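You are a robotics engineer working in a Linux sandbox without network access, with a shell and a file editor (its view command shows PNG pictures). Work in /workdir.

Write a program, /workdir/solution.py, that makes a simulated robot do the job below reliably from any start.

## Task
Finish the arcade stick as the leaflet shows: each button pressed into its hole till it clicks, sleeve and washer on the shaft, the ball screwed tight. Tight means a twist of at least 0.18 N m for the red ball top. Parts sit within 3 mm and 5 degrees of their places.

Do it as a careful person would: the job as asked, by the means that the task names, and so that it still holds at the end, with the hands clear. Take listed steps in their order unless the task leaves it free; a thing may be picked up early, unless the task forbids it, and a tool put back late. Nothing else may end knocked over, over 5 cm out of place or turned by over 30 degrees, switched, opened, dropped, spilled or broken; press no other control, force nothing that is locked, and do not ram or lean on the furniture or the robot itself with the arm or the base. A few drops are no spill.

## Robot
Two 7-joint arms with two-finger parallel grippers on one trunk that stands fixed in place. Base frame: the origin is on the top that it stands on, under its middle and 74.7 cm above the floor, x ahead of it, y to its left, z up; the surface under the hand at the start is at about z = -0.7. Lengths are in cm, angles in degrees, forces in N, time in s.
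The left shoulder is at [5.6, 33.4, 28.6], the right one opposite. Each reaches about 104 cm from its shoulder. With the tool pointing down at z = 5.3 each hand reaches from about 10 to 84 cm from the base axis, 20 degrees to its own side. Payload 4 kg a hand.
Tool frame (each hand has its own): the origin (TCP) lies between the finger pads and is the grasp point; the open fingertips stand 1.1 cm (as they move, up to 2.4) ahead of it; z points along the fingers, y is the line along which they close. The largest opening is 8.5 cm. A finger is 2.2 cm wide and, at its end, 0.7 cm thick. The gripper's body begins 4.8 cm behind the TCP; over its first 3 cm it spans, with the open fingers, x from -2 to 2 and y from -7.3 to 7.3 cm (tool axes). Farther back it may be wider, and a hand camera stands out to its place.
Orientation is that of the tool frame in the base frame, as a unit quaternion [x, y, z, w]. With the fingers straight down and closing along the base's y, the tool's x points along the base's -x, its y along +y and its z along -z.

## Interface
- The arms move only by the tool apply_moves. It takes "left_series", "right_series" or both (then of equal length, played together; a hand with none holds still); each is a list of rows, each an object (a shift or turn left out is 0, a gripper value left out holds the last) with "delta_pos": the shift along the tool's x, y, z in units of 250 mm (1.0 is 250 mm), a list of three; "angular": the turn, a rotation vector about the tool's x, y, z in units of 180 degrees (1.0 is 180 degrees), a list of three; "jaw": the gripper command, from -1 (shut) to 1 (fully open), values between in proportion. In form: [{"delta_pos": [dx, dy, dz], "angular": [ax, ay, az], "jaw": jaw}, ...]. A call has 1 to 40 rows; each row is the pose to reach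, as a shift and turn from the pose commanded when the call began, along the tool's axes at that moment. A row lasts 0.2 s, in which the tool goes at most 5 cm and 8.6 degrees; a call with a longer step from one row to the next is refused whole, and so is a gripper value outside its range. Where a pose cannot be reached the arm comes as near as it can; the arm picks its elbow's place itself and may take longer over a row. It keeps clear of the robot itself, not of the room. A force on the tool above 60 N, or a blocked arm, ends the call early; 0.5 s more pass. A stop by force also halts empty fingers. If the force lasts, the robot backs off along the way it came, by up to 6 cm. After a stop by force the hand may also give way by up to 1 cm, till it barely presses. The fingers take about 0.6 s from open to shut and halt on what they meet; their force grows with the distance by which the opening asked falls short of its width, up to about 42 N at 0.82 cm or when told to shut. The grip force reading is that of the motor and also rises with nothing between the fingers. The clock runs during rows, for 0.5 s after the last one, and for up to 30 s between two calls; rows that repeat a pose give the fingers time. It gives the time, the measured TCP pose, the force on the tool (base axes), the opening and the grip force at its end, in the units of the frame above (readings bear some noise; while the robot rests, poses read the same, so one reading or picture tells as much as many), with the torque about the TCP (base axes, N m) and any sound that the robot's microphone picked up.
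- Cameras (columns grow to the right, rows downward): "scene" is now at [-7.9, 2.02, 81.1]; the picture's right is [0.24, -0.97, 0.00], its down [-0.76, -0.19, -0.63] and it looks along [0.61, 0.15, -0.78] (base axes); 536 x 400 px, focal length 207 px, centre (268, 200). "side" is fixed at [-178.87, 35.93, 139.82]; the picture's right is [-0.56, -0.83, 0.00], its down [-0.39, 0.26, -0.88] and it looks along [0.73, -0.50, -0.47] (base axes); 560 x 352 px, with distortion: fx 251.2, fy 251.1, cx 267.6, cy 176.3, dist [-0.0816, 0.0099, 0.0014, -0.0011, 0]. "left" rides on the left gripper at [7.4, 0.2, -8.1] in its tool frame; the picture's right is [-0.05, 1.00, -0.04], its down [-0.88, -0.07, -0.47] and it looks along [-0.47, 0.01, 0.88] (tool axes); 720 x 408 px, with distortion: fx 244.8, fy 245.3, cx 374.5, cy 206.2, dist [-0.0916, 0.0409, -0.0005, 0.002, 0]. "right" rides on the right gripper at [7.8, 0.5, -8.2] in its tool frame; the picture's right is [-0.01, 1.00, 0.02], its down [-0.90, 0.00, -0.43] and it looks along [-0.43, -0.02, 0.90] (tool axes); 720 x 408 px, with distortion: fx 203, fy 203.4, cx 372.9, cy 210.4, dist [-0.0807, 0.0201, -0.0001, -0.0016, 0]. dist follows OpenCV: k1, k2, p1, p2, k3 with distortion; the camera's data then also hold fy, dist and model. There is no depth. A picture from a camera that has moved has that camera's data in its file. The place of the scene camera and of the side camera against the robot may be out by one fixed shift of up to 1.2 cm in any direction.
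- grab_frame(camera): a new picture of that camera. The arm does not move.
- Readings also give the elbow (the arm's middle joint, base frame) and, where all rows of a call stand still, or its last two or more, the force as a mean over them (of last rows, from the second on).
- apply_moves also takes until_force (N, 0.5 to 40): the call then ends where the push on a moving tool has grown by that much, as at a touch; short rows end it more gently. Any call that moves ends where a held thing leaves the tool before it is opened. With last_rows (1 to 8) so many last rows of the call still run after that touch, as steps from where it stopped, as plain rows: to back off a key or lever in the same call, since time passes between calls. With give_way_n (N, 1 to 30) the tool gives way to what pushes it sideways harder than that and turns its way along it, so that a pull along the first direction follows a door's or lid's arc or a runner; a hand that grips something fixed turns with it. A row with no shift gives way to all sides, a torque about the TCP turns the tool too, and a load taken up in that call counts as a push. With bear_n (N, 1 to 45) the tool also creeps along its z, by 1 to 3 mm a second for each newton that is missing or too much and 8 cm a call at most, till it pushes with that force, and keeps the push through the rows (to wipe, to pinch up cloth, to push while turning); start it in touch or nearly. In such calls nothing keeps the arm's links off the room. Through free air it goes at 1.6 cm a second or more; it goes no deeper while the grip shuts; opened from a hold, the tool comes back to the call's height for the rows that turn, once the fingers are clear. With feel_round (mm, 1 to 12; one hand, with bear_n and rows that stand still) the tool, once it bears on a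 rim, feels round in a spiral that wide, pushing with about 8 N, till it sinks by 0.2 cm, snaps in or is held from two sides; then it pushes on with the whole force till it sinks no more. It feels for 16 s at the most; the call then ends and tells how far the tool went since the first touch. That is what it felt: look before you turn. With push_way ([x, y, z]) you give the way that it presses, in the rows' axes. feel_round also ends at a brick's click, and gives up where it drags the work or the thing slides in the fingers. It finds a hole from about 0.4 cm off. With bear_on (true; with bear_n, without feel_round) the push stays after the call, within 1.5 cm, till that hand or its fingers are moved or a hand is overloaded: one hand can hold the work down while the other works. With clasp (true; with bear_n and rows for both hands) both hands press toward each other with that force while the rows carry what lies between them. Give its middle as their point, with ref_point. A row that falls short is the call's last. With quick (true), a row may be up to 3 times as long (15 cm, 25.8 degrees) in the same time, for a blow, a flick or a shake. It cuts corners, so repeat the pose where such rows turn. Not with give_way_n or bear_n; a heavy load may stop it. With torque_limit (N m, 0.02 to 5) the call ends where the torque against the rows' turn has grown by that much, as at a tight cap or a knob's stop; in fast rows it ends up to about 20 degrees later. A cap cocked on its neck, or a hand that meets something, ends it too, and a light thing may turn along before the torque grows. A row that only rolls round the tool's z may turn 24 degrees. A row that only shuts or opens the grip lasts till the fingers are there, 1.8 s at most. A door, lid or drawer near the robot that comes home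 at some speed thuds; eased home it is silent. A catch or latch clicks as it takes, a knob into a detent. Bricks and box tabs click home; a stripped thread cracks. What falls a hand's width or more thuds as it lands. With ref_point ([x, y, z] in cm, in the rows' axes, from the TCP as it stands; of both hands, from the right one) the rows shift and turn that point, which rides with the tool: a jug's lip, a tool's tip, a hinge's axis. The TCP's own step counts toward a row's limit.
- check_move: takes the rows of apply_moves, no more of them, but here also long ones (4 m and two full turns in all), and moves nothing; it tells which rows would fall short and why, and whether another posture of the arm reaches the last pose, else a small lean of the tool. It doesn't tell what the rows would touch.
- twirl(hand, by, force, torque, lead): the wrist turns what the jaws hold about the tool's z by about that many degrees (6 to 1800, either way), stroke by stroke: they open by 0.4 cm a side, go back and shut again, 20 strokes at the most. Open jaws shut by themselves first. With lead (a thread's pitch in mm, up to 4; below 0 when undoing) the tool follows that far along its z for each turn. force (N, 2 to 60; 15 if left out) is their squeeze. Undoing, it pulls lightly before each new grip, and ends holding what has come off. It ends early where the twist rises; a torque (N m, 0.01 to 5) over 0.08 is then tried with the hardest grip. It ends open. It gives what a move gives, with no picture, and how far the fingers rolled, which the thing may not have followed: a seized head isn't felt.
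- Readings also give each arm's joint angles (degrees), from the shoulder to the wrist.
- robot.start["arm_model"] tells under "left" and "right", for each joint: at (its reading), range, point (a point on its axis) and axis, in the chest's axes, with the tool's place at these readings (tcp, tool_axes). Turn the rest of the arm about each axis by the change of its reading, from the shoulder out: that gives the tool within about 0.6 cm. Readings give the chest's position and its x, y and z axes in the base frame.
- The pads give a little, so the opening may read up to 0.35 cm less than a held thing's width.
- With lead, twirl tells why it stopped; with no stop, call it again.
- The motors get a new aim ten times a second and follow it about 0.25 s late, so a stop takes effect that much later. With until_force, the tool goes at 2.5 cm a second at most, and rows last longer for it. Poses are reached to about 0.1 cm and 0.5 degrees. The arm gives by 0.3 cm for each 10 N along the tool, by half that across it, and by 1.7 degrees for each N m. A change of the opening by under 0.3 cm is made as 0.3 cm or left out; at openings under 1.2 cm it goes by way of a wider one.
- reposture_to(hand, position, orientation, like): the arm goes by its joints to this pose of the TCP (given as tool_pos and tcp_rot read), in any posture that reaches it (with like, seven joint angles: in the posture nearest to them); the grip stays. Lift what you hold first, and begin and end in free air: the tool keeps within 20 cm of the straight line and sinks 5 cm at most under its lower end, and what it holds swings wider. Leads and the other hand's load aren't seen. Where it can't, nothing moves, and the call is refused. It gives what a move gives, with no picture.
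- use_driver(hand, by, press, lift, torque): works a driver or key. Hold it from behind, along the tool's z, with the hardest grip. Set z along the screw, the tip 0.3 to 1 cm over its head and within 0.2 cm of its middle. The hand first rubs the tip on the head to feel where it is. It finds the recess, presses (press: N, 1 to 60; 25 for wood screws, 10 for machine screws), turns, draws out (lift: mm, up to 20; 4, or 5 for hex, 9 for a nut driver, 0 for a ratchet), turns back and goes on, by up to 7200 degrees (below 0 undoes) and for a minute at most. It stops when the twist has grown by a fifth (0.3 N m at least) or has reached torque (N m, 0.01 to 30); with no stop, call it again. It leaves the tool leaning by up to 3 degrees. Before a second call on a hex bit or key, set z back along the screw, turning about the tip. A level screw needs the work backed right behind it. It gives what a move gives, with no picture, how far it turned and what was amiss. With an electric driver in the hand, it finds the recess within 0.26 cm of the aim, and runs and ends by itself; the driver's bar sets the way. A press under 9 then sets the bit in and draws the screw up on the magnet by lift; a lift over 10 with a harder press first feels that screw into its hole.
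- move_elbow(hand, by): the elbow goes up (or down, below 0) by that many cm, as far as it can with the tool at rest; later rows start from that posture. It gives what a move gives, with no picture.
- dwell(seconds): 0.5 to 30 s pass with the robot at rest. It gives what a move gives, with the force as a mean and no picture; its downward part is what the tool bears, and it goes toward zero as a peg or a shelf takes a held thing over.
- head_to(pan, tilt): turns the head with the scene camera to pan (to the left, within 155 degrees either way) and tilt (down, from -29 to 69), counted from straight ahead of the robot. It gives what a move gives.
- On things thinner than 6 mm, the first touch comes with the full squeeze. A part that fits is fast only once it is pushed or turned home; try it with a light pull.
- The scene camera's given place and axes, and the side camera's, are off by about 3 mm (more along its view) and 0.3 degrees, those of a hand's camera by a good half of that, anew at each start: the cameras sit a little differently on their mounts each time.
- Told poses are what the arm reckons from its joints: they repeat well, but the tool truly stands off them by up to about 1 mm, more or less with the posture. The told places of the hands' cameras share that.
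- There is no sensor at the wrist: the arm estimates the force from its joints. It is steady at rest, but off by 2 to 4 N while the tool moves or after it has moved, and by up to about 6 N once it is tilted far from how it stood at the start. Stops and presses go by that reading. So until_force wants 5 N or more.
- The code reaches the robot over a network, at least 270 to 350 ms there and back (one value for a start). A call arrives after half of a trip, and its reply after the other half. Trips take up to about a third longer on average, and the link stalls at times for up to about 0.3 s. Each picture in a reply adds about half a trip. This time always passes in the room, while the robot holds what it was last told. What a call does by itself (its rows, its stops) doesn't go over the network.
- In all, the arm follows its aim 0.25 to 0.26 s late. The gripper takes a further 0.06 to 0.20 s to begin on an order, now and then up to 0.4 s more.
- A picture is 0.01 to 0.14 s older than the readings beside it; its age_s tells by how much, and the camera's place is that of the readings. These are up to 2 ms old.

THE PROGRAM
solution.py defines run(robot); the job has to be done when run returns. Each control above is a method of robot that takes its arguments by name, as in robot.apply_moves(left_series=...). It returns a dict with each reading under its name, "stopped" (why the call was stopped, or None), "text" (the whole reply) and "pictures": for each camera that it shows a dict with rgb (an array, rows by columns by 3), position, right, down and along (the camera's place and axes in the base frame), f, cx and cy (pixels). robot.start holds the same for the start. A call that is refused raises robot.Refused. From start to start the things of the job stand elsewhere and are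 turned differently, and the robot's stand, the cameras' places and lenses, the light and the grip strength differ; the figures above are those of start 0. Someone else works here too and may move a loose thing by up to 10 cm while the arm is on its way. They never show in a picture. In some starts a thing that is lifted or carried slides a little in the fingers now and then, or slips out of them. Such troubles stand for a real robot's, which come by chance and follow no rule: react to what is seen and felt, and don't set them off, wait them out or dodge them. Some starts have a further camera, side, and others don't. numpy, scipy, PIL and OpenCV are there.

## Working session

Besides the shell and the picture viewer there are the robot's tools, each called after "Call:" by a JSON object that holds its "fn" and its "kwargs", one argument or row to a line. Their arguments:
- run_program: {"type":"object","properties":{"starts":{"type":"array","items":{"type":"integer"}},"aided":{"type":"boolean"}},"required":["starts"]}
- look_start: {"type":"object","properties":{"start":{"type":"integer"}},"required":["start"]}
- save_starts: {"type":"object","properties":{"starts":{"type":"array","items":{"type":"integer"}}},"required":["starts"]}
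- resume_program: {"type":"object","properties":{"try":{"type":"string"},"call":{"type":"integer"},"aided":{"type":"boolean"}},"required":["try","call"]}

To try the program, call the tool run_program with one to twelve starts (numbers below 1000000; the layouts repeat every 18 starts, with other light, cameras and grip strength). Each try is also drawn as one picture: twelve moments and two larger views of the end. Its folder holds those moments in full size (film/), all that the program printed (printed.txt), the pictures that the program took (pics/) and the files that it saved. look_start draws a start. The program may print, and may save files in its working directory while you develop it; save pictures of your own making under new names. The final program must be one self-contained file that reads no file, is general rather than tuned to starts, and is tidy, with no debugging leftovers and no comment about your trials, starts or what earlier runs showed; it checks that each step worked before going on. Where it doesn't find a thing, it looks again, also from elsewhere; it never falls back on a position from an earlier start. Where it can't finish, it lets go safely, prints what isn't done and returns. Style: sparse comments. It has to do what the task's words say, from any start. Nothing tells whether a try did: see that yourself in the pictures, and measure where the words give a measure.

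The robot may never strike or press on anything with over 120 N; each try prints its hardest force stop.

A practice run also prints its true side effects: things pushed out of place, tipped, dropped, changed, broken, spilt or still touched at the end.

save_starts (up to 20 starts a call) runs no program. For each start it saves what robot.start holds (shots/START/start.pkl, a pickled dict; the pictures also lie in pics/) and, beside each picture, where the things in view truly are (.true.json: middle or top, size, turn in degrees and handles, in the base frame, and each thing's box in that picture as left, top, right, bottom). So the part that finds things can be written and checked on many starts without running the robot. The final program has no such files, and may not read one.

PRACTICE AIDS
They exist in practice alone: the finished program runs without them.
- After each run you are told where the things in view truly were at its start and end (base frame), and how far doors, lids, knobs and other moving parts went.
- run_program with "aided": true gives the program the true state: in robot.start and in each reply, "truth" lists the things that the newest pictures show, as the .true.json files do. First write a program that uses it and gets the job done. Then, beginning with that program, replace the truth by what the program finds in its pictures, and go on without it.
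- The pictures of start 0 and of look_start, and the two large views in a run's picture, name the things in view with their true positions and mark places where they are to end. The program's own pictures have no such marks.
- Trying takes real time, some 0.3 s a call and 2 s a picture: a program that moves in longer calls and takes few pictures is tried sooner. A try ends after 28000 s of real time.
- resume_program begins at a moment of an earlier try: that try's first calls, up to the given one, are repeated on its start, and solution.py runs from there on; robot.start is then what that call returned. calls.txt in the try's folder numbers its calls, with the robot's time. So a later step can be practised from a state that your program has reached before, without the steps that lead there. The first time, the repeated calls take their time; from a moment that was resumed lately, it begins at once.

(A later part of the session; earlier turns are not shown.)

View /workdir/tmp/sc0.png

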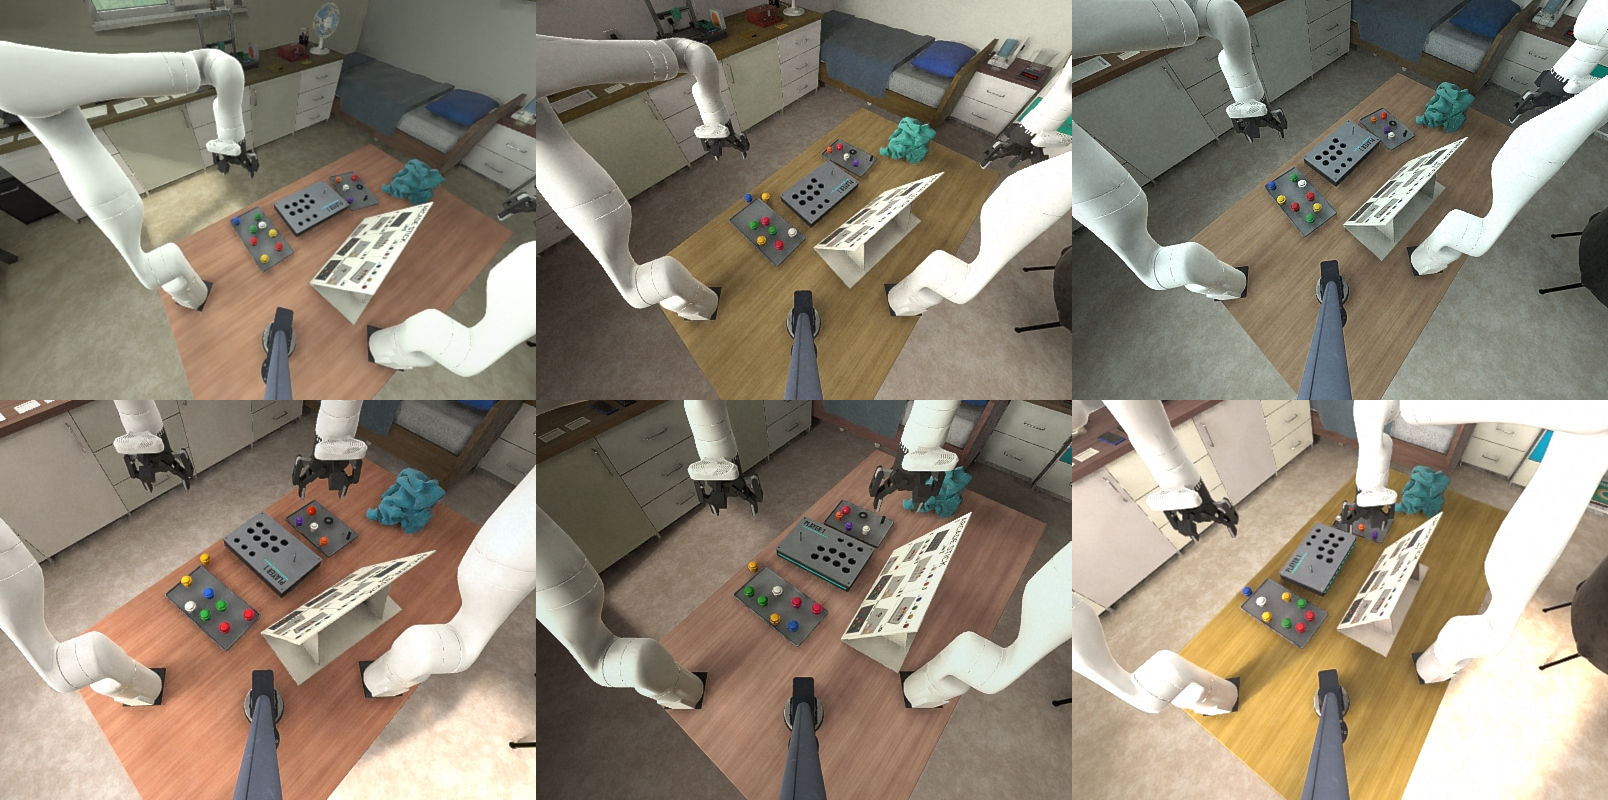

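View /workdir/tmp/sc1.png

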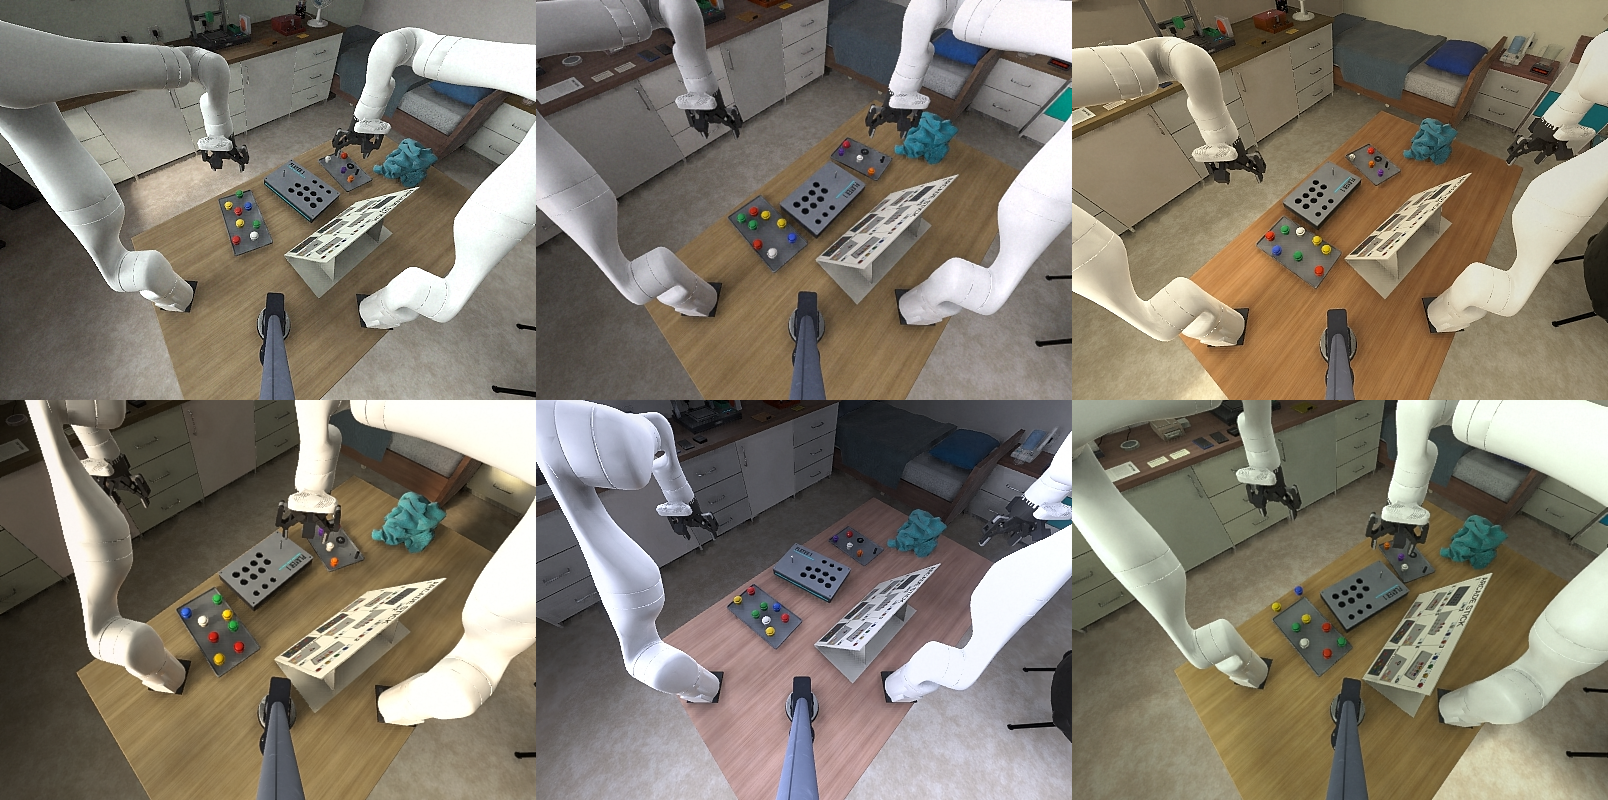

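View /workdir/tmp/sc2.png

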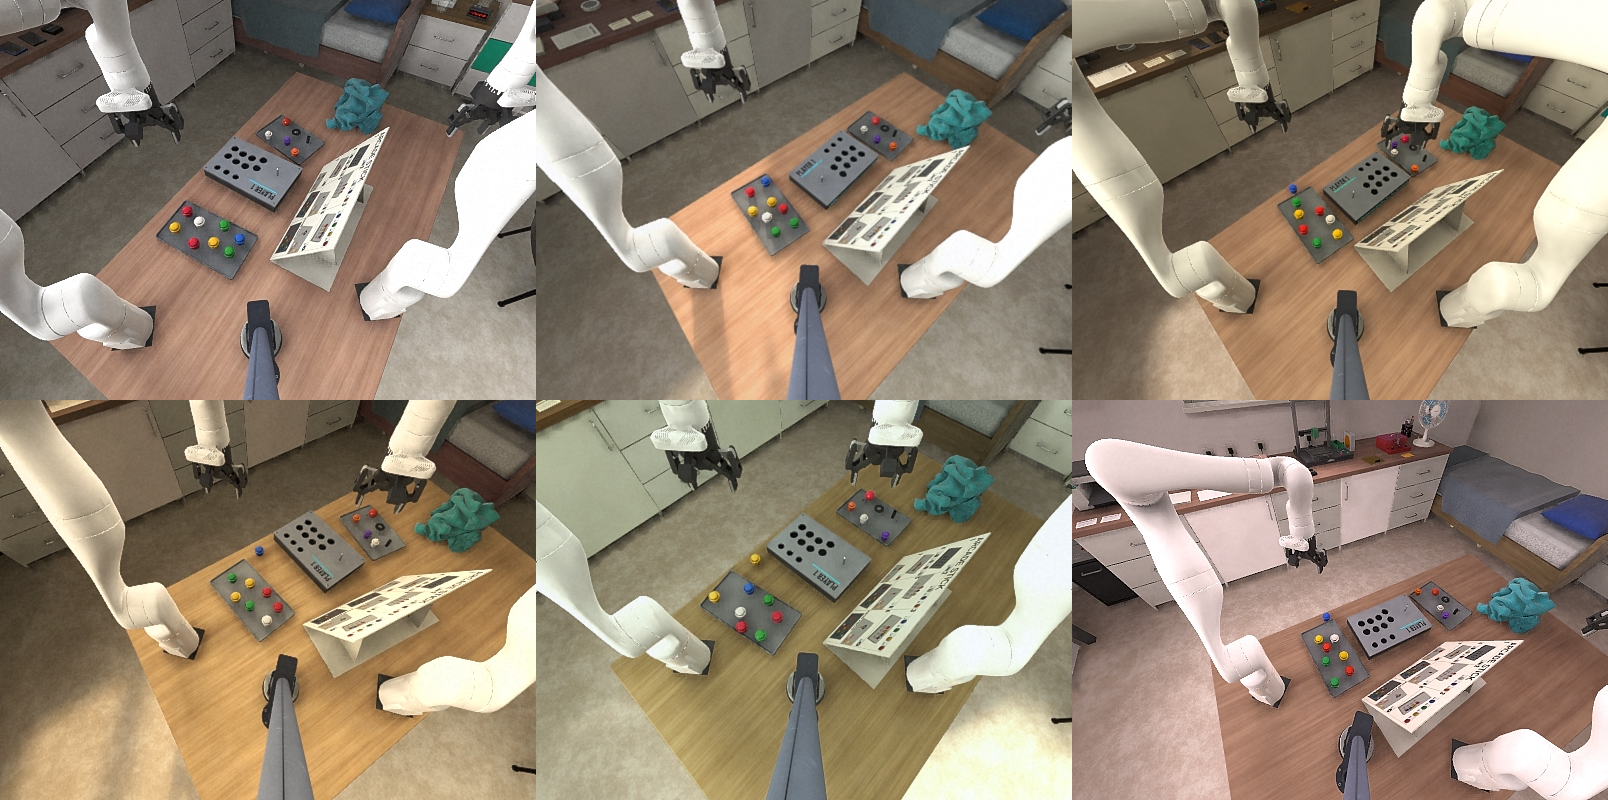

